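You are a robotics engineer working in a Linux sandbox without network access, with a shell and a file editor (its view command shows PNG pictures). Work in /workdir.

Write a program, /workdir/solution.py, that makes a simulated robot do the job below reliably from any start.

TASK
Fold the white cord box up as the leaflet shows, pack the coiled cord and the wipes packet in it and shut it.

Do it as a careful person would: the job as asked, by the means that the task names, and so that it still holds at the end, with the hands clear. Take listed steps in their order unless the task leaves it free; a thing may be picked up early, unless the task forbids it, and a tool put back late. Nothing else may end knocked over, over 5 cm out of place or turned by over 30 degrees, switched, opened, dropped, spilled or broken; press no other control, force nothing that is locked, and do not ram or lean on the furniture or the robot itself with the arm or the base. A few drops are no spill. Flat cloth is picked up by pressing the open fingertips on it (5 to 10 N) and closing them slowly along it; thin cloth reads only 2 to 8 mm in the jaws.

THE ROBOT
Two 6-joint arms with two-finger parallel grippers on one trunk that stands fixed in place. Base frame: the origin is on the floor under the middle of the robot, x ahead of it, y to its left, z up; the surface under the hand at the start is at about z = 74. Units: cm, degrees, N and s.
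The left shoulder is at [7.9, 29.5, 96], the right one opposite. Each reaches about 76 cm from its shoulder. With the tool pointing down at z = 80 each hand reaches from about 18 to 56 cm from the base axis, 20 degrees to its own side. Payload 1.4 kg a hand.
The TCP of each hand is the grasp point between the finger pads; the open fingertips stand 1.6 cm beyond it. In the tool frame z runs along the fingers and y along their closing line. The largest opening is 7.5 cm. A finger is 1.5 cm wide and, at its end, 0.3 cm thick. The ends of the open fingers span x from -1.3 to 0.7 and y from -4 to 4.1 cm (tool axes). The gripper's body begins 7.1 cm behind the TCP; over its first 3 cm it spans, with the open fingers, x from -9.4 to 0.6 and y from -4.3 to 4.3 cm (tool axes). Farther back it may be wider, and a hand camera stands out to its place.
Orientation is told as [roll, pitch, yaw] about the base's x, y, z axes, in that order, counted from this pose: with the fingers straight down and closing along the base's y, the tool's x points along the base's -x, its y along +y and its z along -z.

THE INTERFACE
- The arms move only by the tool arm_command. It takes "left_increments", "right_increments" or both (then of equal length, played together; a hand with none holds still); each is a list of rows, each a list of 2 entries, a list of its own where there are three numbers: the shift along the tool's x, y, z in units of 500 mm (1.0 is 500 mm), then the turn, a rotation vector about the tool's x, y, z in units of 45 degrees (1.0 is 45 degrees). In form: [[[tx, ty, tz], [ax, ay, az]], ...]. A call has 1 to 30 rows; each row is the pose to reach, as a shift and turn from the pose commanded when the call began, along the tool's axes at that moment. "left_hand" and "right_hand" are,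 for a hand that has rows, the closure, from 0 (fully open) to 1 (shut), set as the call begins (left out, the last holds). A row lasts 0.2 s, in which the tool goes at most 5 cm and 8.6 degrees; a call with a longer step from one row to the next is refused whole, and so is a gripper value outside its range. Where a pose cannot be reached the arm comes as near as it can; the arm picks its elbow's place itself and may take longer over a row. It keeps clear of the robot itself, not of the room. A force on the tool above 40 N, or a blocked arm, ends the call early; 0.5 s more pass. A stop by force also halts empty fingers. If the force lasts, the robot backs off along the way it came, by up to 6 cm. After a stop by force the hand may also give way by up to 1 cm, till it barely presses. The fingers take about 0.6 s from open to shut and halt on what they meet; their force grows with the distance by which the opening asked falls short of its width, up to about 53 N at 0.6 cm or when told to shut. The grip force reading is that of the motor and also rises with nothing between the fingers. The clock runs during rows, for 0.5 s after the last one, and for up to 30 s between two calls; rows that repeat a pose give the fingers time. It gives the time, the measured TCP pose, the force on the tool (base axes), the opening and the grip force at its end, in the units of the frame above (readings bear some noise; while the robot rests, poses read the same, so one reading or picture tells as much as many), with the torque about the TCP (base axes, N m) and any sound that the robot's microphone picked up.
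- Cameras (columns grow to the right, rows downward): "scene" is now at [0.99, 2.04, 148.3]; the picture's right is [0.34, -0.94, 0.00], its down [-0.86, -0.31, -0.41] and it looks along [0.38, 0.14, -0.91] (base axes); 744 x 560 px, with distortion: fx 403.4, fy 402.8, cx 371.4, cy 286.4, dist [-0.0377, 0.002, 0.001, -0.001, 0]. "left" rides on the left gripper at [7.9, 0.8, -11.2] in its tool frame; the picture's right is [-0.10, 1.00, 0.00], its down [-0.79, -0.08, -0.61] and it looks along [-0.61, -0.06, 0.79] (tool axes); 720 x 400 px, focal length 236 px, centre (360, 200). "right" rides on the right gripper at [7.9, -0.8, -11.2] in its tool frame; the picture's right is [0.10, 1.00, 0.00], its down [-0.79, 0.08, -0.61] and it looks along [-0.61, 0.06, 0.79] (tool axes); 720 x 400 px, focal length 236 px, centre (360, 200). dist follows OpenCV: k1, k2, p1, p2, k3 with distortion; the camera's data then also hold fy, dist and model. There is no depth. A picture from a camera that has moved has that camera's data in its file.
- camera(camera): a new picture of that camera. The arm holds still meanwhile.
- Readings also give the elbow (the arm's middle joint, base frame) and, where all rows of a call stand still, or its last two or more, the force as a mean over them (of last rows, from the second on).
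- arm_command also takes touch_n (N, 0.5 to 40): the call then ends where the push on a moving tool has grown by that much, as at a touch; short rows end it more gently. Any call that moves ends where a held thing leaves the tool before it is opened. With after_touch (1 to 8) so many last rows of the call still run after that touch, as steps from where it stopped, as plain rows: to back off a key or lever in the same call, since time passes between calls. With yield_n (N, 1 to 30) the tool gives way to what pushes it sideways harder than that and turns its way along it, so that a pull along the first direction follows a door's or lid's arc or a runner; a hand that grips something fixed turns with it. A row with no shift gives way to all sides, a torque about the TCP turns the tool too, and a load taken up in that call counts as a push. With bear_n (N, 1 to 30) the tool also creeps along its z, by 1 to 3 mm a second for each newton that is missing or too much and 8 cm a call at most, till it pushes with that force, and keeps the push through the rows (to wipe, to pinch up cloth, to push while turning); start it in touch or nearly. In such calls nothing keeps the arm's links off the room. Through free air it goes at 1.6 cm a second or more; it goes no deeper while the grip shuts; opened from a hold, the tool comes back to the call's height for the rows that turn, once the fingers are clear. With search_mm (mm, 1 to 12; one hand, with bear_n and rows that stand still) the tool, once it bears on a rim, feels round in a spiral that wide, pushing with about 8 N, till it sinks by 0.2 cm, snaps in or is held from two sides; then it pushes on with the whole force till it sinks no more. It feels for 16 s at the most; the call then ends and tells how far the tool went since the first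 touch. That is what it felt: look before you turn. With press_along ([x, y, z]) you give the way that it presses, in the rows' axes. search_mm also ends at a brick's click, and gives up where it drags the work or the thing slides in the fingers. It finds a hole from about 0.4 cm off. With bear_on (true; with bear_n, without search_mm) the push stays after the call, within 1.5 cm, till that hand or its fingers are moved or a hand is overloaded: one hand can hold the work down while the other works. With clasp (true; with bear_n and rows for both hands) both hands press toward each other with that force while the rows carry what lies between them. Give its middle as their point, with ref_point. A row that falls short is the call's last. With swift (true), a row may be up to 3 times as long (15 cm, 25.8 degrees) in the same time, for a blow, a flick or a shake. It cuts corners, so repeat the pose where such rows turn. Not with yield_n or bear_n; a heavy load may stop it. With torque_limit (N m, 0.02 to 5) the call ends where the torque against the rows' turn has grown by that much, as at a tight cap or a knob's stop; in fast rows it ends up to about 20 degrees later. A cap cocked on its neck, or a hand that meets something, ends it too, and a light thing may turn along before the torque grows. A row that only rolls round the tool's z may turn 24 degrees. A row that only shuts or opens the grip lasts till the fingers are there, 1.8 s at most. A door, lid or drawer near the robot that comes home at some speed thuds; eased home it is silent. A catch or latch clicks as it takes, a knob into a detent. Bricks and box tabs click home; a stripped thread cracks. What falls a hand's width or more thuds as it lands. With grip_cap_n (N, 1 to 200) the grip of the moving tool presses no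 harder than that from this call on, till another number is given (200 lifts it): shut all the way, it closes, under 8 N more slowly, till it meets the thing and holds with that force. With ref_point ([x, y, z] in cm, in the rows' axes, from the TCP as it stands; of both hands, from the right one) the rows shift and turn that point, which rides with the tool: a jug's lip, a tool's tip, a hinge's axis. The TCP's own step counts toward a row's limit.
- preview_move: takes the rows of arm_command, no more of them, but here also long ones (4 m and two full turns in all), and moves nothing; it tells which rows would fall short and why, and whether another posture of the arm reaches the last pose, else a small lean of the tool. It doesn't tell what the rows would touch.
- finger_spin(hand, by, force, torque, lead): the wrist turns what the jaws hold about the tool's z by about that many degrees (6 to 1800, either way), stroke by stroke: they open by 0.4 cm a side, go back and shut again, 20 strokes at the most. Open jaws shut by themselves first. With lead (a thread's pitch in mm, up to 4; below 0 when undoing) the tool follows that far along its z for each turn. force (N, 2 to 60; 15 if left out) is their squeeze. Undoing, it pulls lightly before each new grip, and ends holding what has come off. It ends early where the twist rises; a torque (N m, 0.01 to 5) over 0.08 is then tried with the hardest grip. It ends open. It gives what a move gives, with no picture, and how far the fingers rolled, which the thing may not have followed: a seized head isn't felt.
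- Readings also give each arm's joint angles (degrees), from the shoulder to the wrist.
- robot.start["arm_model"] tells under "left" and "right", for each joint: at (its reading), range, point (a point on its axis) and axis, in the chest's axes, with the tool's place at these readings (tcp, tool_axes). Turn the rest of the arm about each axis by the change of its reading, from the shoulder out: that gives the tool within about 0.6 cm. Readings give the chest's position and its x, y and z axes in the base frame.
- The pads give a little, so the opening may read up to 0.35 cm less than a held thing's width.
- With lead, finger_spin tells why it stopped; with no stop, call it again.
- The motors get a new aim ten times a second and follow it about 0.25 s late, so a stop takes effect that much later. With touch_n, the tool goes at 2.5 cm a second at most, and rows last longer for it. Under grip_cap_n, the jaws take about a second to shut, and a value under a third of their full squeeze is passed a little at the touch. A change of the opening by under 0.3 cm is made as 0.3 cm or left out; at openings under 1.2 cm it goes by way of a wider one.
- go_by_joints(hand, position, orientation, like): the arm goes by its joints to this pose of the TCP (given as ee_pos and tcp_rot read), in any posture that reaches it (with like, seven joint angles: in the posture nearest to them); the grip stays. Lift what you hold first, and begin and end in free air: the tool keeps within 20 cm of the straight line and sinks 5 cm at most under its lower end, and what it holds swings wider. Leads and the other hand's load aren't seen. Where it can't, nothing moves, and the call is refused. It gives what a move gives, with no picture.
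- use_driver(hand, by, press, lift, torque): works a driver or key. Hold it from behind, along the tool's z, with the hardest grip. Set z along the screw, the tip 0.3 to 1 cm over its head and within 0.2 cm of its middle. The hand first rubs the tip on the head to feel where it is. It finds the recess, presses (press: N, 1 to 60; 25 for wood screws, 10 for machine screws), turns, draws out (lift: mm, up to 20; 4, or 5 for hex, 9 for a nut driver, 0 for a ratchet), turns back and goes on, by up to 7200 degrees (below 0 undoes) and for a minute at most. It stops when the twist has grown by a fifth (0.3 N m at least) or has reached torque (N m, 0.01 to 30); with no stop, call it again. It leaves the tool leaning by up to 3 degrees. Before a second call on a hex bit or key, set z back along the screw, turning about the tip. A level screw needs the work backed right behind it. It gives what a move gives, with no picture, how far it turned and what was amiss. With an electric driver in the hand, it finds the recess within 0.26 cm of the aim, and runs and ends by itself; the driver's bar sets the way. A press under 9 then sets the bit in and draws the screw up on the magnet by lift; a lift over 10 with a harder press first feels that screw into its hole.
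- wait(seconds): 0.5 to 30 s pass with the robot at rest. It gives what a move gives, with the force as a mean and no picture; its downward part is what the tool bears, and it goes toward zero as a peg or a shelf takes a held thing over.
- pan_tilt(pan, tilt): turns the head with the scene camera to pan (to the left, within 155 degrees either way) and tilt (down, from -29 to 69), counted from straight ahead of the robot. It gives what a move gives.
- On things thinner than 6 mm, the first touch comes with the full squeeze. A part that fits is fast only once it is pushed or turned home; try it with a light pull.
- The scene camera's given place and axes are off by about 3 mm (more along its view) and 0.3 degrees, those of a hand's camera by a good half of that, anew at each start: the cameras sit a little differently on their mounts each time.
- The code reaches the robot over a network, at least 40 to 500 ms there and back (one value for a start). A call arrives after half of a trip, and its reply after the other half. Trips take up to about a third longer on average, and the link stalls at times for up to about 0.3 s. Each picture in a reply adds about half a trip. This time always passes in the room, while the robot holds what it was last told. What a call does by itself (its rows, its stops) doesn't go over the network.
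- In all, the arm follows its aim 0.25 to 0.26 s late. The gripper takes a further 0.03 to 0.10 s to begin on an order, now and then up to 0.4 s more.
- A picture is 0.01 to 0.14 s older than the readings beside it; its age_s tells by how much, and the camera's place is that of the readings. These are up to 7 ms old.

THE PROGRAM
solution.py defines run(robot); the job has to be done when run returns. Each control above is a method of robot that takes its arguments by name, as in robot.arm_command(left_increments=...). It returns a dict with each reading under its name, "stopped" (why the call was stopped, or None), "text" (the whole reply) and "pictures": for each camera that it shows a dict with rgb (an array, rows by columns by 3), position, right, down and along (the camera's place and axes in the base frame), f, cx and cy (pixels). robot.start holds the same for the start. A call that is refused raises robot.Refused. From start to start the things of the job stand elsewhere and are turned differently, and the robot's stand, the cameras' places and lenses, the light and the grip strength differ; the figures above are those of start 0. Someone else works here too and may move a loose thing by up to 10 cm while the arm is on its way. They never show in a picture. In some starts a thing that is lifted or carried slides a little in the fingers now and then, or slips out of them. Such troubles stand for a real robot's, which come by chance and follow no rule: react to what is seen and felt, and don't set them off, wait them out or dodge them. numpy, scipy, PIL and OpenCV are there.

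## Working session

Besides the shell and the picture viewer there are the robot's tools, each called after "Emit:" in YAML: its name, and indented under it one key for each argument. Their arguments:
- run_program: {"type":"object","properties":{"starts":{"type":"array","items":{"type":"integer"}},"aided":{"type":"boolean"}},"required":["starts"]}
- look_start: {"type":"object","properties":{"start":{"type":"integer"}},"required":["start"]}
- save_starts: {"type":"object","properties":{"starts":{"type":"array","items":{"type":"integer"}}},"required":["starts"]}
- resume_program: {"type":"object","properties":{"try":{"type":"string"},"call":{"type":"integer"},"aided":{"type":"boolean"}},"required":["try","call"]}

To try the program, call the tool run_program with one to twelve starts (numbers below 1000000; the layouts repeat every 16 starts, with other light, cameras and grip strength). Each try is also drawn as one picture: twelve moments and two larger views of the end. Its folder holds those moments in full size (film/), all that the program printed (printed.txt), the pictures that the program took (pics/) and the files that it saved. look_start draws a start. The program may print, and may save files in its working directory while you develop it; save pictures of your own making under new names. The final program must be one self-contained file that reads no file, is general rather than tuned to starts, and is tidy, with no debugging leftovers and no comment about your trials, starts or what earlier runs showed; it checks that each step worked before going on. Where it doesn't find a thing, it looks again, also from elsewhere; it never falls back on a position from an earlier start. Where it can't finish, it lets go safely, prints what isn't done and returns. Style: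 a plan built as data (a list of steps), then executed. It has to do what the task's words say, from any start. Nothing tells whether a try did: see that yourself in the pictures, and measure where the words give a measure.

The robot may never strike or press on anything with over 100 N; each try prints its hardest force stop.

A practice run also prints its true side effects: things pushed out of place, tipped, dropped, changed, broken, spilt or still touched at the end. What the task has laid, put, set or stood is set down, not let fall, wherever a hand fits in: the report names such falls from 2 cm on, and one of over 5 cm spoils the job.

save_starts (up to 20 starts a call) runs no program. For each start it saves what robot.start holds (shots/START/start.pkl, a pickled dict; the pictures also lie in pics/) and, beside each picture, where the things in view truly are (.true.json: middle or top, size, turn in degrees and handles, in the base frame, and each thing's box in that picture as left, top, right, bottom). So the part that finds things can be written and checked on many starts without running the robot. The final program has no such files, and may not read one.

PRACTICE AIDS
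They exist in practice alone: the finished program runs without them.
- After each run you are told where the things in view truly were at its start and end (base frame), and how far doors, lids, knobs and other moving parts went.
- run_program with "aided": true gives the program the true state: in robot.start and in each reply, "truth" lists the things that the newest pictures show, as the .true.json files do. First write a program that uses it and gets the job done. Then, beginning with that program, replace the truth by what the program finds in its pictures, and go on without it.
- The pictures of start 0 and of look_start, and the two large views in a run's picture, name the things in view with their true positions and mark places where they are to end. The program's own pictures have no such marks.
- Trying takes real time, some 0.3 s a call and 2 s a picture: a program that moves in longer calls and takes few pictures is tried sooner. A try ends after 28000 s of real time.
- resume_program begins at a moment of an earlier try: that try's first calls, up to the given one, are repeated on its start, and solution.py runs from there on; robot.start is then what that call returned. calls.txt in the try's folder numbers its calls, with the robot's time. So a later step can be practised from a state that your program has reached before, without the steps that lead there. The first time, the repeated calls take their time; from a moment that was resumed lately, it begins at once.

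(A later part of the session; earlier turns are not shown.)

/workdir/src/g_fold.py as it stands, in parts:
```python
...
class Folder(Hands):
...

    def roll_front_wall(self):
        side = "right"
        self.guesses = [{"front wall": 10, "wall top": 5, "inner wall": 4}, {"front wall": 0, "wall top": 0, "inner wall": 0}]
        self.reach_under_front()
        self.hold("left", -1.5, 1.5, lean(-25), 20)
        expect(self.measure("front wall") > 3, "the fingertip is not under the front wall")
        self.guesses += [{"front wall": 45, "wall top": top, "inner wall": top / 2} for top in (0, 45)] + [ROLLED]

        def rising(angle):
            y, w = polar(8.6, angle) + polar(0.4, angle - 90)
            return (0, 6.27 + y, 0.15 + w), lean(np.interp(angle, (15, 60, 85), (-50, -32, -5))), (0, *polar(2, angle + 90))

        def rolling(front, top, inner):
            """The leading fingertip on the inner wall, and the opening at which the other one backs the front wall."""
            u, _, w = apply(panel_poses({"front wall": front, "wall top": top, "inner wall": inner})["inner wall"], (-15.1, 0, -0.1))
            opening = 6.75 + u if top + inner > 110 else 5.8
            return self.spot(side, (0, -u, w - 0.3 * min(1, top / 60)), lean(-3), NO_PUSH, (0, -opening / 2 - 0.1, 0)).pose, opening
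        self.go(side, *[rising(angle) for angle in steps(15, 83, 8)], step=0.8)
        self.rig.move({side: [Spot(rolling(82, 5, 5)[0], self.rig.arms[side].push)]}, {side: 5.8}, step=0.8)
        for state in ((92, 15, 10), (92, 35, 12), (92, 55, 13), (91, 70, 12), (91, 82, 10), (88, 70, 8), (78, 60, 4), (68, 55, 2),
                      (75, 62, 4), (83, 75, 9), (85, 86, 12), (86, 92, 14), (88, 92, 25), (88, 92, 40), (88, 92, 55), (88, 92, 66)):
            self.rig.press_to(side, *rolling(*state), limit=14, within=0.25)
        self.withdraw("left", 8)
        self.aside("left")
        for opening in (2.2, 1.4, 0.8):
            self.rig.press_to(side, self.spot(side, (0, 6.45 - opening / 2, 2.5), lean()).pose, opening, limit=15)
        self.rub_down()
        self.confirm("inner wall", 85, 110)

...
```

```bash
cd /workdir && awk '/==== step 11/,/==== step 13/' runs/058_start4/log.txt | sed -e 's/ C(.*//' -e 's/Lf9. Rf[89]. Lb9. Rb9. //' -e 's/roll_front_wall/rfw/' | cut -c1-170 | awk 'NR%1==0' | tail -n +12 | head -150
```

```text
335 rfw:1072>reach_under_front:1065  r(1.7 14.3 1.0) e(-0.3 0.3 -0.0) p(0 0 0) w0.00 | Ls76 Rs88 Lf86 Rf83 Lb91 Rb91 F2 | 30.6 -0.5 76.6 y87.0 t13
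336 rfw:1072>reach_under_front:1066  l(8.6 2.4 3.3) e(0.3 0.4 -0.0) p(0 0 0) w0.20 | Ls76 Rs86 Lf86 Rf83 Lb91 Rb91 F9 T5 I4 | 31.7 -0.6 74.8 y86.5 t4
337 rfw:1072>reach_under_front:1067  l(8.6 2.3 3.3) e(0.2 0.3 0.0) p(0 0 0) w3.00 | Ls76 Rs76 Lf86 Rf83 Lb91 Rb91 F2 T2 I2 B2 D2 | 31.6 -0.2 75.1 y86.5 t5
338 rfw:1073>hold>rise:927  l(8.8 2.1 7.8) e(0.5 0.1 -0.2) p(0 0 0) w3.00 | Ls76 Rs76 Lf86 Rf83 Lb91 Rb91 F2 T2 I2 B2 D2 | 31.6 -0.2 75.1 y86.6 t5
339 rfw:1073>hold>approach:944  l(-1.6 1.8 7.8) e(-0.1 0.3 -0.2) p(0 0 0) w0.00 | Ls76 Rs76 Lf86 Rf83 Lb91 Rb91 F2 T2 I2 B2 D2 | 31.5 -0.1 75.0 y86.4 t5
340 LOC 32.4 -0.5 y87.0 Ls69 Rs71 Lf99 Rf95 Lb82 Rb89 F12 T0 I-1 || Ls76 Rs76 Lf86 Rf83 Lb91 Rb91 F2 T2 I2 B2 D2 | 31.5 -0.1 75.0 y86.4 t5
341 rfw:1073>hold:956  l(-2.1 1.9 1.8) e(-0.6 0.4 -0.2) p(0 0 0) w0.00 | Ls76 Rs76 Lf86 Rf83 Lb91 Rb91 F2 T2 I2 B2 D2 | 31.5 -0.1 75.0 y86.5 t5
342 rfw:1073>hold:957  l(-1.9 2.1 -0.1) e(-0.4 0.6 -0.4) p(0 0 -20) w0.00 | Ls76 Rs77 Lf86 Rf83 Lb91 Rb88 F10 T5 I4 | 31.5 -0.1 74.1 y86.5 t0
343 LOC 32.1 -0.3 y86.3 Ls70 Rs77 Lf87 Rf96 Lb89 Rb89 F11 T3 I3 || Ls76 Rs77 Lf86 Rf83 Lb91 Rb88 F10 T5 I4 | 31.5 -0.1 74.1 y86.5 t0 W(52.3 -21.9 74.8 y180 t0)
344 rfw:1086  r(0.3 6.8 8.8) e(0.3 -0.9 0.2) p(-0 -2 0) w0.00 | Ls75 Rs77 Lf87 Rf87 Lb91 Rb88 F81 T7 I6 | 31.5 -0.1 74.1 y86.5 t0
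345 rfw:1087  r(0.2 9.3 9.0) e(0.2 -0.7 0.2) p(-0 -2 0) w5.76 | Ls75 Rs77 Lf92 Rf88 Lb91 Rb88 F86 T6 I5 | 31.5 -0.1 74.1 y86.5 t0
346 rfw:1090  r(0.1 7.4 8.6) e(0.1 -0.2 0.2) p(-0 -2 0) w5.74 | Ls75 Rs77 Lf105 Rf108 Lb91 Rb88 F94 T10 I8 | 31.5 -0.1 74.1 y86.5 t0
347 rfw:1090  r(0.1 7.4 8.6) e(0.1 -0.2 0.2) p(-0 -2 -0) w5.74 | Ls75 Rs77 Lf105 Rf109 Lb91 Rb88 F94 T10 I8 | 31.5 -0.1 74.1 y86.5 t0
348 rfw:1090  r(0.1 7.5 8.5) e(0.1 -0.1 0.1) p(-0 -2 -1) w5.76 | Ls75 Rs77 Lf105 Rf109 Lb91 Rb88 F94 T10 I8 | 31.5 -0.1 74.1 y86.3 t0
349 rfw:1090  r(0.1 6.3 7.8) e(0.1 0.1 0.3) p(-0 -2 -1) w5.74 | Ls74 Rs77 Lf118 Rf128 Lb91 Rb88 F96 T20 I13 | 31.5 -0.1 74.1 y86.3 t0
350 rfw:1090  r(-0.0 6.0 7.5) e(-0.0 -0.3 -0.0) p(-0 -2 -4) w5.76 | Ls73 Rs77 Lf120 Rf133 Lb91 Rb88 F97 T25 I13 | 31.5 -0.1 74.1 y86.3 t0
351 rfw:1090  r(0.0 6.1 7.5) e(0.0 -0.2 -0.0) p(0 -2 -3) w5.76 | Ls72 Rs77 Lf119 Rf133 Lb91 Rb88 F97 T26 I13 | 31.5 -0.1 74.1 y86.3 t0
352 rfw:1090  r(0.0 5.3 6.4) e(0.0 -0.1 0.2) p(0 -2 -3) w5.74 | Ls72 Rs77 Lf119 Rf136 Lb91 Rb88 F97 T45 I12 | 31.5 -0.1 74.1 y86.3 t0
353 rfw:1090  r(-0.0 5.1 6.0) e(-0.0 -0.1 0.7) p(0 -2 -3) w5.74 | Ls73 Rs77 Lf124 Rf138 Lb91 Rb88 F98 T50 I13 | 31.5 -0.1 74.1 y86.3 t0
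354 rfw:1090  r(-0.0 5.0 5.7) e(-0.0 -0.2 0.4) p(0 -3 -7) w5.74 | Ls75 Rs77 Lf127 Rf138 Lb91 Rb88 F98 T53 I13 | 31.5 -0.1 74.1 y86.3 t0
355 rfw:1090  r(-0.0 5.0 5.6) e(-0.0 -0.2 0.3) p(0 -3 -9) w5.74 | Ls75 Rs77 Lf128 Rf138 Lb91 Rb88 F98 T55 I13 | 31.5 -0.1 74.1 y86.3 t0
356 rfw:1090  r(-0.0 5.0 5.5) e(-0.0 -0.2 0.2) p(0 -3 -10) w5.74 | Ls76 Rs77 Lf129 Rf137 Lb91 Rb88 F98 T56 I13 | 31.5 -0.1 74.1 y86.3 t0
357 rfw:1090  r(-0.0 5.0 5.4) e(-0.0 -0.2 0.1) p(0 -3 -11) w5.74 | Ls76 Rs77 Lf130 Rf136 Lb91 Rb88 F98 T57 I13 | 31.5 -0.1 74.1 y86.3 t0
358 rfw:1090  r(-0.0 5.0 5.3) e(-0.0 -0.1 0.7) p(0 -3 -11) w5.72 | Ls77 Rs77 Lf130 Rf136 Lb91 Rb88 F98 T58 I13 | 31.5 -0.1 74.1 y86.3 t0
359 rfw:1090  r(-0.0 4.9 5.2) e(-0.0 -0.1 0.7) p(1 -3 -14) w5.72 | Ls77 Rs77 Lf131 Rf136 Lb91 Rb88 F97 T60 I13 | 31.5 -0.1 74.1 y86.3 t0
360 rfw:1090  r(-0.1 4.9 5.2) e(-0.1 -0.2 0.6) p(0 -3 -14) w5.72 | Ls78 Rs77 Lf132 Rf135 Lb91 Rb88 F97 T61 I13 | 31.5 -0.1 74.1 y86.3 t0
361 rfw:1090  r(-0.1 4.9 5.2) e(-0.1 -0.2 0.6) p(0 -2 -14) w5.72 | Ls78 Rs77 Lf133 Rf134 Lb91 Rb88 F97 T61 I13 | 31.5 -0.1 74.1 y86.3 t0
362 rfw:1090  r(-0.1 4.9 5.2) e(-0.1 -0.1 0.6) p(0 -2 -14) w5.72 | Ls78 Rs78 Lf133 Rf135 Lb91 Rb88 F97 T62 I13 | 31.5 -0.1 74.1 y86.3 t0
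363 rfw:1090  r(0.1 5.2 5.3) e(0.1 -0.4 -0.5) p(0 -2 -14) w5.76 | Ls78 Rs78 Lf133 Rf135 Lb91 Rb88 F97 T63 I12 | 31.5 -0.1 74.1 y86.3 t0
364 rfw:1090  r(0.1 5.2 5.4) e(0.1 -0.3 -0.4) p(1 -1 -11) w5.76 | Ls78 Rs78 Lf133 Rf134 Lb91 Rb88 F96 T63 I12 | 31.5 -0.1 74.1 y86.3 t0
365 rfw:1090  r(0.1 5.4 5.5) e(0.1 -0.2 -0.3) p(1 0 -9) w5.76 | Ls78 Rs78 Lf132 Rf131 Lb91 Rb88 F96 T64 I11 | 31.5 -0.1 74.1 y86.3 t0
366 rfw:1090  r(0.0 5.4 5.6) e(0.0 -0.2 -0.2) p(1 1 -8) w5.76 | Ls77 Rs78 Lf129 Rf128 Lb91 Rb88 F95 T64 I11 | 31.5 -0.1 74.1 y86.3 t0
367 rfw:1090  r(0.0 8.1 6.2) e(0.0 0.9 -0.9) p(1 1 -8) w5.76 | Ls75 Rs78 Lf96 Rf94 Lb91 Rb88 F82 T60 I6 | 31.5 -0.1 74.1 y86.3 t0
368 rfw:1090  r(-0.1 8.1 6.6) e(-0.1 0.9 -0.5) p(-0 0 -4) w5.76 | Ls75 Rs78 Lf93 Rf91 Lb91 Rb88 F85 T46 I4 | 31.5 -0.1 74.1 y86.3 t0
369 rfw:1090  r(-0.1 7.5 6.9) e(-0.1 0.3 -0.2) p(-0 -1 -1) w5.76 | Ls75 Rs78 Lf97 Rf95 Lb91 Rb88 F88 T43 I3 | 31.5 0.0 74.1 y86.3 t0
370 rfw:1090  r(-0.2 7.3 7.1) e(-0.2 0.1 0.0) p(-0 -1 -0) w5.76 | Ls75 Rs78 Lf96 Rf95 Lb91 Rb88 F88 T43 I3 | 31.5 0.0 74.1 y86.3 t0
371 rfw:1090  r(-0.3 8.6 7.8) e(-0.3 -0.3 0.1) p(-0 -1 -0) w5.76 | Ls75 Rs78 Lf92 Rf87 Lb91 Rb88 F77 T41 I3 | 31.5 0.0 74.1 y86.3 t0
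372 rfw:1090  r(-0.1 8.8 7.6) e(-0.1 -0.1 0.0) p(0 -1 -0) w5.76 | Ls75 Rs78 Lf92 Rf87 Lb91 Rb88 F77 T41 I2 | 31.5 0.0 74.1 y86.3 t0
373 rfw:1090  r(-0.2 7.5 7.2) e(-0.2 -0.0 0.1) p(0 -1 -0) w5.76 | Ls75 Rs78 Lf93 Rf92 Lb91 Rb88 F86 T43 I2 | 31.5 0.0 74.1 y86.1 t0
374 rfw:1090  r(-0.2 6.0 6.2) e(-0.2 0.1 0.5) p(0 -1 -0) w5.76 | Ls79 Rs79 Lf109 Rf108 Lb91 Rb88 F93 T56 I7 | 31.5 0.0 74.1 y86.1 t0
375 rfw:1090  r(-0.2 5.9 5.9) e(-0.2 -0.0 0.2) p(0 -1 -3) w5.76 | Ls80 Rs80 Lf110 Rf109 Lb91 Rb88 F93 T59 I8 | 31.5 0.0 74.1 y86.1 t0
376 rfw:1090  r(-0.2 5.9 5.7) e(-0.2 -0.1 0.1) p(1 -2 -4) w5.76 | Ls80 Rs81 Lf111 Rf110 Lb91 Rb88 F93 T61 I9 | 31.5 0.0 74.1 y86.1 t0
377 rfw:1090  r(-0.2 5.7 5.4) e(-0.2 0.2 0.8) p(1 -2 -4) w5.74 | Ls82 Rs82 Lf112 Rf111 Lb91 Rb88 F93 T64 I13 | 31.5 0.0 74.1 y86.1 t0
378 rfw:1090  r(-0.2 5.7 5.2) e(-0.2 0.2 0.6) p(1 -3 -9) w5.72 | Ls83 Rs83 Lf113 Rf112 Lb91 Rb88 F93 T66 I14 | 31.5 0.0 74.1 y86.1 t0
379 rfw:1090  r(-0.2 5.7 5.0) e(-0.2 0.2 0.4) p(1 -4 -13) w5.72 | Ls84 Rs84 Lf114 Rf112 Lb91 Rb88 F92 T67 I16 | 31.5 0.0 74.1 y86.1 t0
380 rfw:1090  r(-0.2 5.7 4.9) e(-0.2 0.2 0.3) p(1 -4 -14) w5.72 | Ls85 Rs85 Lf114 Rf112 Lb91 Rb88 F92 T69 I17 | 31.5 0.0 74.1 y86.1 t0
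381 rfw:1090  r(-0.2 5.7 4.9) e(-0.2 0.2 0.3) p(1 -3 -14) w5.72 | Ls86 Rs86 Lf114 Rf113 Lb91 Rb88 F92 T71 I17 | 31.5 0.0 74.1 y86.1 t0
382 rfw:1090  r(-0.2 5.8 4.7) e(-0.2 0.2 0.8) p(1 -3 -14) w5.72 | Ls86 Rs86 Lf114 Rf113 Lb91 Rb88 F92 T72 I17 | 31.5 0.0 74.1 y86.1 t0
383 rfw:1090  r(-0.2 5.8 4.7) e(-0.2 0.2 0.7) p(1 -3 -14) w5.72 | Ls87 Rs87 Lf114 Rf113 Lb91 Rb88 F92 T73 I17 | 31.5 0.0 74.1 y86.1 t0
384 rfw:1090  r(-0.2 5.7 4.6) e(-0.2 0.2 0.7) p(1 -3 -14) w5.72 | Ls87 Rs87 Lf114 Rf113 Lb91 Rb88 F92 T74 I17 | 31.5 0.0 74.1 y86.1 t0
385 rfw:1090  r(-0.2 5.7 4.6) e(-0.2 0.2 0.6) p(1 -3 -14) w5.72 | Ls88 Rs88 Lf115 Rf113 Lb91 Rb88 F92 T75 I17 | 31.5 0.0 74.1 y86.1 t0
386 rfw:1090  r(-0.2 5.7 4.5) e(-0.2 0.2 0.6) p(1 -4 -14) w5.72 | Ls88 Rs88 Lf115 Rf114 Lb91 Rb88 F92 T76 I17 | 31.5 0.0 74.1 y86.1 t0
387 rfw:1090  r(-0.2 4.9 4.4) e(-0.2 0.1 1.1) p(1 -4 -14) w4.16 | Ls91 Rs90 Lf115 Rf114 Lb91 Rb88 F92 T80 I17 | 31.5 0.0 74.1 y86.1 t0
388 rfw:1090  r(-0.2 4.9 4.3) e(-0.2 0.1 1.0) p(1 -3 -14) w4.16 | Ls91 Rs91 Lf115 Rf114 Lb91 Rb88 F92 T80 I17 | 31.5 0.0 74.1 y86.1 t0
389 rfw:1090  r(-0.2 4.9 4.3) e(-0.2 0.1 1.0) p(1 -3 -14) w4.18 | Ls92 Rs91 Lf115 Rf114 Lb91 Rb88 F92 T81 I17 | 31.5 0.0 74.1 y86.3 t0
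390 rfw:1090  r(-0.2 4.9 4.3) e(-0.2 0.1 1.0) p(1 -3 -14) w4.18 | Ls92 Rs92 Lf115 Rf114 Lb91 Rb88 F92 T82 I17 | 31.5 0.0 74.1 y86.1 t0
391 rfw:1090  r(-0.2 4.9 4.3) e(-0.2 0.1 1.0) p(1 -3 -14) w4.18 | Ls92 Rs92 Lf115 Rf114 Lb91 Rb88 F92 T82 I17 | 31.5 0.0 74.1 y86.1 t0
392 rfw:1090  r(-0.2 4.7 4.1) e(-0.2 -0.2 1.7) p(1 -3 -14) w3.74 | Ls92 Rs92 Lf114 Rf114 Lb91 Rb88 F92 T82 I17 | 31.5 0.0 74.1 y86.1 t0
393 rfw:1090  r(-0.3 4.7 4.1) e(-0.3 -0.2 1.6) p(1 -3 -14) w3.74 | Ls92 Rs92 Lf114 Rf114 Lb91 Rb88 F92 T82 I18 | 31.5 0.0 74.1 y86.1 t0
394 rfw:1090  r(-0.3 4.7 4.1) e(-0.3 -0.2 1.6) p(1 -3 -14) w3.76 | Ls92 Rs92 Lf114 Rf113 Lb91 Rb88 F92 T82 I18 | 31.5 0.0 74.1 y86.1 t0
395 rfw:1090  r(-0.2 4.7 4.1) e(-0.2 -0.2 1.6) p(1 -3 -14) w3.74 | Ls92 Rs92 Lf114 Rf113 Lb91 Rb88 F92 T82 I18 | 31.5 0.0 74.1 y86.1 t0
396 rfw:1090  r(-0.2 4.7 4.1) e(-0.2 -0.2 1.6) p(1 -3 -14) w3.74 | Ls92 Rs92 Lf113 Rf113 Lb91 Rb88 F92 T82 I18 | 31.5 0.0 74.1 y86.1 t0
397 rfw:1090  r(-0.2 4.5 4.0) e(-0.2 -0.8 2.2) p(1 -3 -14) w3.14 | Ls92 Rs92 Lf113 Rf112 Lb91 Rb88 F91 T82 I18 | 31.5 0.0 74.1 y86.1 t0
398 rfw:1090  r(-0.3 4.5 4.0) e(-0.3 -0.8 2.2) p(1 -2 -14) w3.12 | Ls92 Rs92 Lf112 Rf112 Lb91 Rb88 F91 T82 I19 | 31.5 0.0 74.1 y86.1 t0
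399 rfw:1090  r(-0.3 4.5 4.0) e(-0.3 -0.8 2.2) p(1 -2 -14) w3.12 | Ls92 Rs92 Lf112 Rf112 Lb91 Rb88 F91 T82 I19 | 31.5 0.0 74.1 y86.1 t0
400 rfw:1090  r(-0.3 4.5 4.0) e(-0.3 -0.8 2.1) p(1 -2 -14) w3.12 | Ls92 Rs92 Lf112 Rf112 Lb91 Rb88 F91 T82 I19 | 31.5 0.0 74.1 y86.1 t0
401 rfw:1090  r(-0.3 4.5 4.0) e(-0.3 -0.8 2.1) p(1 -2 -14) w3.12 | Ls92 Rs92 Lf111 Rf111 Lb91 Rb88 F91 T81 I20 | 31.5 0.0 74.1 y86.1 t0
402 rfw:1090  r(-0.3 4.6 3.8) e(-0.3 -0.9 2.3) p(1 -2 -14) w3.04 | Ls92 Rs92 Lf111 Rf111 Lb91 Rb88 F91 T81 I21 | 31.5 0.0 74.1 y86.1 t0
403 rfw:1090  r(-0.3 4.6 3.9) e(-0.3 -0.9 2.4) p(1 -2 -14) w3.02 | Ls92 Rs92 Lf110 Rf110 Lb91 Rb88 F91 T80 I22 | 31.5 0.0 74.1 y86.1 t0
404 rfw:1090  r(-0.2 4.7 3.9) e(-0.2 -0.9 2.4) p(1 -2 -14) w3.00 | Ls92 Rs92 Lf110 Rf110 Lb91 Rb88 F91 T80 I23 | 31.5 0.0 74.1 y86.1 t0
405 rfw:1090  r(-0.5 4.7 3.8) e(-0.5 -0.9 2.3) p(1 -2 -14) w2.98 | Ls92 Rs92 Lf110 Rf110 Lb91 Rb88 F91 T80 I24 | 31.5 0.0 74.1 y86.1 t0
406 rfw:1090  r(-0.2 4.7 3.7) e(-0.2 -0.8 2.2) p(1 -2 -14) w2.98 | Ls92 Rs92 Lf109 Rf109 Lb91 Rb88 F91 T79 I24 | 31.5 0.0 74.1 y86.1 t0
407 rfw:1091>withdraw>ease:920  l(-1.5 1.8 0.3) e(-0.2 0.4 0.0) p(0 0 0) w0.00 | Ls92 Rs92 Lf108 Rf108 Lb91 Rb88 F91 T78 I27 | 31.5 0.0 74.1 y86.1 t0
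408 rfw:1091>withdraw:932  l(-0.9 4.6 7.5) e(0.4 -0.1 -0.0) p(0 0 0) w0.00 | Ls92 Rs92 Lf107 Rf107 Lb91 Rb88 F91 T77 I31 | 31.5 0.0 74.1 y86.1 t0
409 rfw:1092>aside>rise:927  l(-1.2 4.8 7.9) e(0.1 0.1 -0.1) p(0 0 0) w0.00 | Ls92 Rs92 Lf107 Rf107 Lb91 Rb88 F91 T76 I34 | 31.6 0.1 74.1 y86.1 t0
410 rfw:1092>aside:940  l(-3.6 34.8 24.3) e(0.8 -0.3 -0.1) p(0 0 0) w0.00 | Ls92 Rs92 Lf104 Rf104 Lb91 Rb88 F91 T70 I46 | 31.6 0.1 74.1 y86.1 t0
411 rfw:1094  r(-0.2 5.1 1.0) e(-0.2 -0.2 -1.5) p(1 -2 -14) w2.36 | Ls90 Rs90 Lf90 Rf90 Lb91 Rb88 F89 T96 I64 | 31.5 -0.1 74.1 y85.9 t0
412 rfw:1094  r(0.5 5.8 1.8) e(0.5 0.4 -0.7) p(2 1 -7) w2.34 | Ls90 Rs90 Lf90 Rf90 Lb91 Rb88 F89 T96 I64 B2 | 32.1 -0.6 74.6 y86.4 t2
413 rfw:1094  r(0.2 5.6 2.2) e(0.2 0.3 -0.3) p(0 0 -3) w2.32 | Ls90 Rs90 Lf90 Rf90 Lb91 Rb88 F89 T96 I64 B2 | 31.9 -0.7 74.8 y86.1 t3
414 rfw:1094  r(0.1 5.6 2.5) e(0.1 0.2 -0.0) p(0 0 0) w2.30 | Ls90 Rs90 Lf90 Rf90 Lb91 Rb88 F89 T96 I64 | 31.7 -0.6 75.1 y86.3 t3
415 rfw:1094  r(-0.2 5.4 2.4) e(-0.2 0.0 -0.1) p(-0 -0 0) w2.30 | Ls90 Rs90 Lf90 Rf90 Lb91 Rb88 F89 T96 I64 | 31.6 -0.4 75.1 y86.3 t3
416 rfw:1094  r(-0.1 5.5 2.5) e(-0.1 -0.3 -0.0) p(-0 -0 0) w1.64 | Ls90 Rs90 Lf90 Rf90 Lb91 Rb88 F89 T79 I89 B5 | 31.5 -0.3 74.8 y86.1 t6
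417 rfw:1094  r(0.0 5.7 2.6) e(0.0 -0.1 0.1) p(0 1 1) w1.60 | Ls90 Rs90 Lf90 Rf90 Lb91 Rb88 F89 T78 I91 B4 D2 | 31.7 -0.3 75.0 y86.7 t6
418 rfw:1094  r(-0.1 6.5 2.4) e(-0.1 0.4 -0.1) p(0 1 1) w0.86 | Ls88 Rs88 Lf90 Rf90 Lb90 Rb87 F90 T71 I109 | 31.5 -0.7 75.1 y86.5 t1
419 rfw:1094  r(-0.2 6.2 2.5) e(-0.2 0.1 0.0) p(-0 -0 1) w0.86 | Ls88 Rs88 Lf90 Rf90 Lb90 Rb87 F90 T71 I110 | 31.5 -0.6 75.3 y86.5 t1
420 rfw:1094  r(0.2 5.9 2.6) e(0.2 -0.2 0.1) p(0 -0 1) w0.86 | Ls88 Rs88 Lf90 Rf90 Lb90 Rb87 F90 T70 I110 | 31.9 -0.2 75.5 y85.9 t0
421 rfw:1094  r(-0.2 6.1 2.4) e(-0.2 0.1 -0.1) p(-0 -0 -0) w0.86 | Ls88 Rs88 Lf90 Rf90 Lb90 Rb87 F90 T70 I110 | 31.5 -0.5 75.2 y86.5 t0
422 rfw:1094  r(0.2 5.9 2.6) e(0.2 -0.1 0.1) p(0 -0 1) w0.86 | Ls88 Rs88 Lf90 Rf90 Lb90 Rb87 F90 T70 I110 | 31.8 -0.2 75.4 y86.3 t0
423 rfw:1095>rub_down:1102  r(0.1 5.8 1.9) e(0.1 -0.1 0.1) p(0 -0 1) w0.86 | Ls88 Rs88 Lf90 Rf90 Lb90 Rb87 F90 T70 I110 | 31.8 -0.2 74.7 y85.9 t0
424 rfw:1095>rub_down:1102  r(-0.0 5.8 1.4) e(-0.0 -0.1 0.2) p(0 -0 1) w0.86 | Ls88 Rs88 Lf90 Rf90 Lb90 Rb87 F90 T70 I110 | 31.7 -0.2 74.3 y85.7 t0
425 rfw:1095>rub_down:1102  r(-0.1 5.8 1.2) e(-0.1 -0.1 0.0) p(0 -0 0) w0.86 | Ls88 Rs88 Lf90 Rf90 Lb90 Rb87 F90 T70 I110 | 31.7 -0.2 74.2 y85.9 t0
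426 rfw:1095>rub_down:1102  r(-0.1 5.8 1.2) e(-0.1 -0.1 0.6) p(0 -0 0) w0.86 | Ls88 Rs88 Lf90 Rf90 Lb90 Rb87 F90 T70 I110 | 31.7 -0.2 74.2 y85.9 t0
427 rfw:1095>rub_down:1102  r(0.0 5.9 1.2) e(0.0 -0.0 0.6) p(0 -1 -2) w0.86 | Ls88 Rs88 Lf90 Rf90 Lb90 Rb87 F90 T70 I110 | 31.7 -0.2 74.2 y85.9 t0
428 rfw:1095>rub_down:1102  r(-0.1 5.8 1.1) e(-0.1 -0.1 0.5) p(0 -1 -5) w0.86 | Ls88 Rs88 Lf90 Rf90 Lb90 Rb87 F90 T70 I110 | 31.7 -0.2 74.2 y85.9 t0
429 rfw:1095>rub_down:1102  r(0.1 6.0 1.1) e(0.1 0.0 0.5) p(0 -1 -8) w0.86 | Ls88 Rs88 Lf90 Rf90 Lb90 Rb87 F90 T70 I110 | 31.7 -0.2 74.2 y86.1 t0
430 rfw:1095>rub_down:1102  r(-0.1 5.8 1.0) e(-0.1 -0.1 0.4) p(0 -2 -11) w0.86 | Ls88 Rs88 Lf90 Rf90 Lb90 Rb87 F90 T71 I110 | 31.7 -0.2 74.2 y86.1 t0
431 rfw:1095>rub_down>ease:920  r(-0.1 5.8 1.2) e(-0.1 -0.1 0.6) p(0 0 0) w0.86 | Ls88 Rs88 Lf90 Rf90 Lb90 Rb87 F90 T71 I110 | 31.7 -0.2 74.2 y86.1 t0
432 rfw:1095>rub_down:1104  r(-0.1 5.8 1.3) e(-0.1 -0.1 0.7) p(0 0 0) w2.96 | Ls88 Rs88 Lf90 Rf90 Lb90 Rb87 F90 T70 I108 | 31.7 -0.2 74.2 y85.9 t0
433 confirm:872>aside>rise:927  r(0.3 5.7 8.1) e(0.3 -0.3 0.1) p(0 0 0) w2.96 | Ls88 Rs88 Lf90 Rf90 Lb90 Rb87 F90 T70 I108 | 31.7 -0.2 74.2 y85.9 t0
434 rfw:1096>confirm>aside:940  r(0.6 34.7 24.3) e(0.5 -0.0 -0.0) p(0 0 0) w2.96 | Lb90 F90 T70 I108 | 31.7 -0.2 74.2 y85.9 t0
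435 LOC 32.3 -0.4 y86.0 Ls88 Rs88 Lf87 Rf96 Lb88 Rb85 F90 T82 I97 || F90 T70 | 31.7 -0.2 74.2 y85.9 t0
==== end 11 True F90 T70 | 31.7 -0.2 74.2 y85.9 t0
==== step 12 click the tabs home call 435 t 1008
436 click_tabs:1108>take_wall>approach:944  r(-0.3 6.2 8.8) e(-0.3 0.3 -0.2) p(0 0 0) w3.96 | Ls88 Rs88 Lf90 Rf90 Lb90 Rb87 F90 T70 I108 | 31.7 -0.2 74.2 y85.9 t0
437 LOC 32.3 -0.4 y86.0 Ls88 Rs88 Lf88 Rf95 Lb88 Rb86 F90 T82 I97 || Ls88 Rs88 Lf90 Rf90 Lb90 Rb87 F90 T70 I108 | 31.7 -0.2 74.2 y85.9 t0
438 click_tabs:1108>take_wall:963  r(-0.8 6.3 3.1) e(-0.8 0.4 0.1) p(0 0 0) w3.96 | Ls88 Rs88 Lf90 Rf90 Lb90 Rb87 F90 T70 I108 | 31.7 -0.2 74.2 y85.9 t0
439 click_tabs:1108>take_wall:964  r(0.1 5.9 2.7) e(0.1 -0.1 -0.3) p(0 0 0) w3.96 | Ls88 Rs88 Lf90 Rf90 Lb90 Rb87 F90 T70 I108 | 31.7 -0.2 74.2 y85.9 t0
440 click_tabs:1108>take_wall:964  r(0.0 5.9 3.1) e(0.0 -0.0 0.1) p(0 0 0) w3.96 | Ls88 Rs88 Lf90 Rf90 Lb90 Rb87 F90 T70 I108 | 31.7 -0.2 74.2 y85.9 t0
441 click_tabs:1108>take_wall:965  r(0.1 5.9 3.2) e(0.1 -0.1 0.2) p(0 0 0) w0.86 | Ls88 Rs88 Lf90 Rf90 Lb90 Rb87 F90 T69 I111 | 31.7 -0.2 74.2 y86.3 t0
442 click_tabs:1108>take_wall:965  r(0.1 5.9 3.2) e(0.1 -0.1 0.2) p(0 0 0) w0.86 | Ls88 Rs88 Lf90 Rf90 Lb90 Rb87 F90 T69 I111 | 31.7 -0.2 74.2 y86.1 t0
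443 click_tabs:1109>rub_down:1102  r(0.1 5.8 3.0) e(0.1 -0.2 1.2) p(0 0 0) w0.86 | Ls88 Rs88 Lf90 Rf90 Lb90 Rb87 F90 T69 I111 | 31.7 -0.1 74.2 y86.1 t0
444 click_tabs:1109>rub_down:1102  r(-0.0 5.7 2.9) e(-0.0 -0.3 1.1) p(0 -1 -7) w0.86 | Ls88 Rs88 Lf90 Rf90 Lb90 Rb87 F90 T69 I111 | 31.7 -0.1 74.2 y86.1 t0
445 click_tabs:1109>rub_down:1102  r(0.1 5.8 2.8) e(0.1 -0.1 1.0) p(0 -2 -12) w0.86 | Ls88 Rs88 Lf90 Rf90 Lb90 Rb87 F90 T69 I111 | 31.7 -0.1 74.2 y86.1 t0
446 click_tabs:1109>rub_down:1102  r(-0.1 5.7 2.8) e(-0.1 -0.2 1.0) p(0 -3 -15) w0.86 | Ls88 Rs88 Lf90 Rf90 Lb90 Rb87 F90 T69 I111 | 31.7 -0.1 74.2 y86.1 t1
447 click_tabs:1109>rub_down:1102  r(0.1 5.9 2.7) e(0.1 -0.1 0.9) p(0 -2 -15) w0.86 | Ls88 Rs88 Lf90 Rf90 Lb90 Rb87 F90 T69 I111 | 31.8 -0.1 74.2 y85.9 t1
448 click_tabs:1109>rub_down:1102  r(-0.0 5.7 2.7) e(-0.0 -0.2 1.5) p(0 -2 -15) w0.86 | Ls88 Rs88 Lf90 Rf90 Lb90 Rb87 F90 T69 I111 | 31.8 -0.1 74.2 y85.9 t1
449 click_tabs:1109>rub_down:1102  r(-0.0 5.8 2.6) e(-0.0 -0.1 1.4) p(0 -3 -15) w0.86 | Ls88 Rs88 Lf90 Rf90 Lb90 Rb87 F90 T69 I111 | 31.8 -0.1 74.2 y85.9 t0
450 click_tabs:1109>rub_down:1102  r(-0.1 5.8 2.5) e(-0.1 -0.2 1.3) p(0 -3 -15) w0.86 | Ls88 Rs88 Lf90 Rf90 Lb90 Rb87 F90 T70 I110 | 31.8 -0.1 74.2 y85.9 t0
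451 click_tabs:1109>rub_down:1102  r(0.0 5.8 2.6) e(0.0 -0.1 1.4) p(0 -3 -15) w0.86 | Ls88 Rs88 Lf90 Rf90 Lb90 Rb87 F90 T71 I109 | 31.8 -0.1 74.2 y85.9 t0
452 click_tabs:1109>rub_down:1102  r(-0.1 5.7 2.6) e(-0.1 -0.2 1.4) p(0 -3 -15) w0.86 | Ls88 Rs88 Lf90 Rf90 Lb90 Rb87 F90 T71 I109 | 31.8 -0.1 74.2 y85.9 t0
453 click_tabs:1109>rub_down:1102  r(-0.1 5.7 2.6) e(-0.1 -0.2 2.0) p(0 -3 -15) w0.86 | Ls88 Rs88 Lf90 Rf90 Lb90 Rb87 F90 T71 I109 | 31.8 -0.1 74.2 y85.9 t0
454 click_tabs:1109>rub_down:1102  r(-0.2 5.8 2.5) e(-0.2 -0.2 1.9) p(0 -3 -15) w0.86 | Ls88 Rs88 Lf90 Rf90 Lb90 Rb87 F90 T72 I109 | 31.8 -0.1 74.2 y85.9 t0
455 click_tabs:1109>rub_down:1102  r(-0.1 5.9 2.4) e(-0.1 -0.1 1.8) p(0 -3 -15) w0.86 | Ls88 Rs88 Lf90 Rf90 Lb90 Rb87 F90 T72 I108 | 31.8 -0.1 74.2 y85.9 t0
456 click_tabs:1109>rub_down:1102  r(-0.2 5.8 2.5) e(-0.2 -0.2 1.9) p(0 -3 -15) w0.88 | Ls88 Rs88 Lf90 Rf90 Lb90 Rb87 F90 T72 I108 | 31.8 -0.1 74.2 y85.9 t0
457 click_tabs:1109>rub_down:1102  r(-0.1 5.9 2.4) e(-0.1 -0.1 1.8) p(0 -3 -15) w0.88 | Ls88 Rs88 Lf90 Rf90 Lb90 Rb87 F90 T73 I107 | 31.8 -0.1 74.2 y85.9 t0
458 click_tabs:1109>rub_down>ease:920  r(0.0 5.8 2.8) e(0.0 -0.2 2.2) p(0 0 0) w0.88 | Ls88 Rs88 Lf90 Rf90 Lb90 Rb87 F90 T73 I107 | 31.8 -0.1 74.2 y85.9 t0
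459 click_tabs:1109>rub_down:1104  r(-0.6 6.4 0.4) e(-0.6 0.5 -0.2) p(0 0 0) w2.98 | Ls88 Rs88 Lf90 Rf90 Lb90 Rb87 F90 T73 I106 | 31.8 -0.1 74.1 y85.9 t0
460 click_tabs:1110>aside>rise:927  r(0.3 5.7 8.1) e(0.3 -0.2 0.1) p(0 0 0) w2.98 | Ls88 Rs88 Lf90 Rf90 Lb90 Rb87 F90 T73 I106 | 31.8 -0.1 74.1 y85.9 t0
461 click_tabs:1110>aside:940  r(0.5 34.6 24.4) e(0.4 -0.0 0.0) p(0 0 0) w2.98 | Rf90 Lb90 F90 T73 I106 | 31.8 -0.1 74.1 y85.8 t0
## Could not click the tabs home: the tabs have not clicked.
462 let_go:1463>aside:940  l(-4.8 35.1 24.4) e(0.0 -0.1 0.0) p(0 0 0) w0.00 r(-0.0 34.7 24.5) e(-0.1 0.0 0.1) p(0 0 0) w2.98 | Rf90 Lb90 F90 T73 I106 | 31.8 -0.1 74.1 y85
==== end 12 False Rf90 Lb90 F90 T73 I106 | 31.8 -0.1 74.1 y85.8 t0
##   at call 462 Rf90 Lb90 F90 T73 I106 | 31.8 -0.1 74.1 y85.8 t0
==== step 12 click the tabs home call 462 t 1055
463 click_tabs:1108>take_wall>approach:944  r(-0.5 6.2 8.9) e(-0.5 0.3 -0.1) p(0 0 0) w3.98 | Ls88 Rs88 Lf90 Rf90 Lb90 Rb87 F90 T73 I106 | 31.8 -0.1 74.1 y85.9 t0
464 LOC 32.4 -0.3 y86.0 Ls88 Rs88 Lf88 Rf96 Lb88 Rb86 F90 T82 I97 || Ls88 Rs88 Lf90 Rf90 Lb90 Rb87 F90 T73 I106 | 31.8 -0.1 74.1 y85.9 t0
465 click_tabs:1108>take_wall:963  r(-0.8 6.2 3.1) e(-0.8 0.3 0.1) p(0 0 0) w3.98 | Ls88 Rs88 Lf90 Rf90 Lb90 Rb87 F90 T73 I106 | 31.8 -0.1 74.1 y85.9 t0
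466 click_tabs:1108>take_wall:964  r(0.2 5.8 2.9) e(0.2 -0.2 -0.1) p(0 0 0) w3.98 | Ls88 Rs88 Lf90 Rf90 Lb90 Rb87 F90 T73 I106 | 31.8 -0.1 74.1 y85.9 t0
467 click_tabs:1108>take_wall:964  r(-0.1 6.0 3.1) e(-0.1 0.1 0.1) p(0 0 0) w3.98 | Ls88 Rs88 Lf90 Rf90 Lb90 Rb87 F90 T73 I106 | 31.8 -0.1 74.1 y85.9 t0
468 click_tabs:1108>take_wall:965  r(-0.3 6.2 3.1) e(-0.3 0.2 0.1) p(0 0 0) w0.88 | Ls88 Rs88 Lf90 Rf90 Lb90 Rb87 F90 T74 I106 | 31.7 -0.3 74.2 y86.1 t0
469 click_tabs:1108>take_wall:965  r(-0.3 6.2 3.1) e(-0.3 0.2 0.1) p(0 0 0) w0.88 | Ls88 Rs88 Lf90 Rf90 Lb90 Rb87 F90 T74 I106 | 31.7 -0.3 74.2 y86.1 t0
470 click_tabs:1109>rub_down:1102  r(-0.2 6.1 2.9) e(-0.2 0.1 1.1) p(0 0 0) w0.88 | Ls88 Rs88 Lf90 Rf90 Lb90 Rb87 F90 T74 I106 | 31.7 -0.3 74.1 y86.1 t0
471 click_tabs:1109>rub_down:1102  r(-0.2 6.1 2.8) e(-0.2 0.2 1.0) p(0 -1 -5) w0.88 | Ls88 Rs88 Lf90 Rf90 Lb90 Rb87 F90 T74 I106 | 31.7 -0.3 74.1 y86.1 t0
472 click_tabs:1109>rub_down:1102  r(-0.2 6.1 2.7) e(-0.2 0.2 0.9) p(0 -3 -10) w0.88 | Ls88 Rs88 Lf90 Rf90 Lb90 Rb87 F90 T74 I106 | 31.7 -0.3 74.1 y86.1 t0
   SOUND 473 heard: click, click
473 click_tabs:1109>rub_down:1102  r(-0.4 5.9 2.6) e(-0.4 -0.0 0.8) p(1 -4 -15) w0.90 | Ls89 Rs89 Lf90 Rf90 Lb90 Rb87 F90 T80 I101 | 31.7 -0.3 74.2 y86.1 t0
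474 click_tabs:1109>rub_down:1102  r(-0.2 6.0 2.6) e(-0.2 0.1 0.8) p(1 -3 -15) w0.90 | Ls89 Rs89 Lf90 Rf90 Lb90 Rb87 F90 T80 I101 | 31.7 -0.3 74.2 y86.1 t0
475 click_tabs:1109>rub_down>ease:920  r(-0.2 6.0 2.8) e(-0.2 0.1 1.0) p(0 0 0) w0.90 | Ls89 Rs89 Lf90 Rf90 Lb90 Rb87 F90 T80 I101 | 31.7 -0.3 74.2 y86.1 t0
476 click_tabs:1109>rub_down:1104  r(-0.3 6.2 1.6) e(-0.3 0.3 -0.2) p(0 0 0) w3.00 | Ls89 Rs89 Lf90 Rf90 Lb90 Rb87 F90 T79 I100 | 31.7 -0.3 74.2 y86.1 t0
477 click_tabs:1110>aside>rise:927  r(0.2 5.8 8.0) e(0.2 -0.1 -0.0) p(0 0 0) w3.00 | Ls89 Rs89 Lf90 Rf90 Lb90 Rb87 F90 T79 I100 | 31.7 -0.3 74.2 y86.1 t0
```

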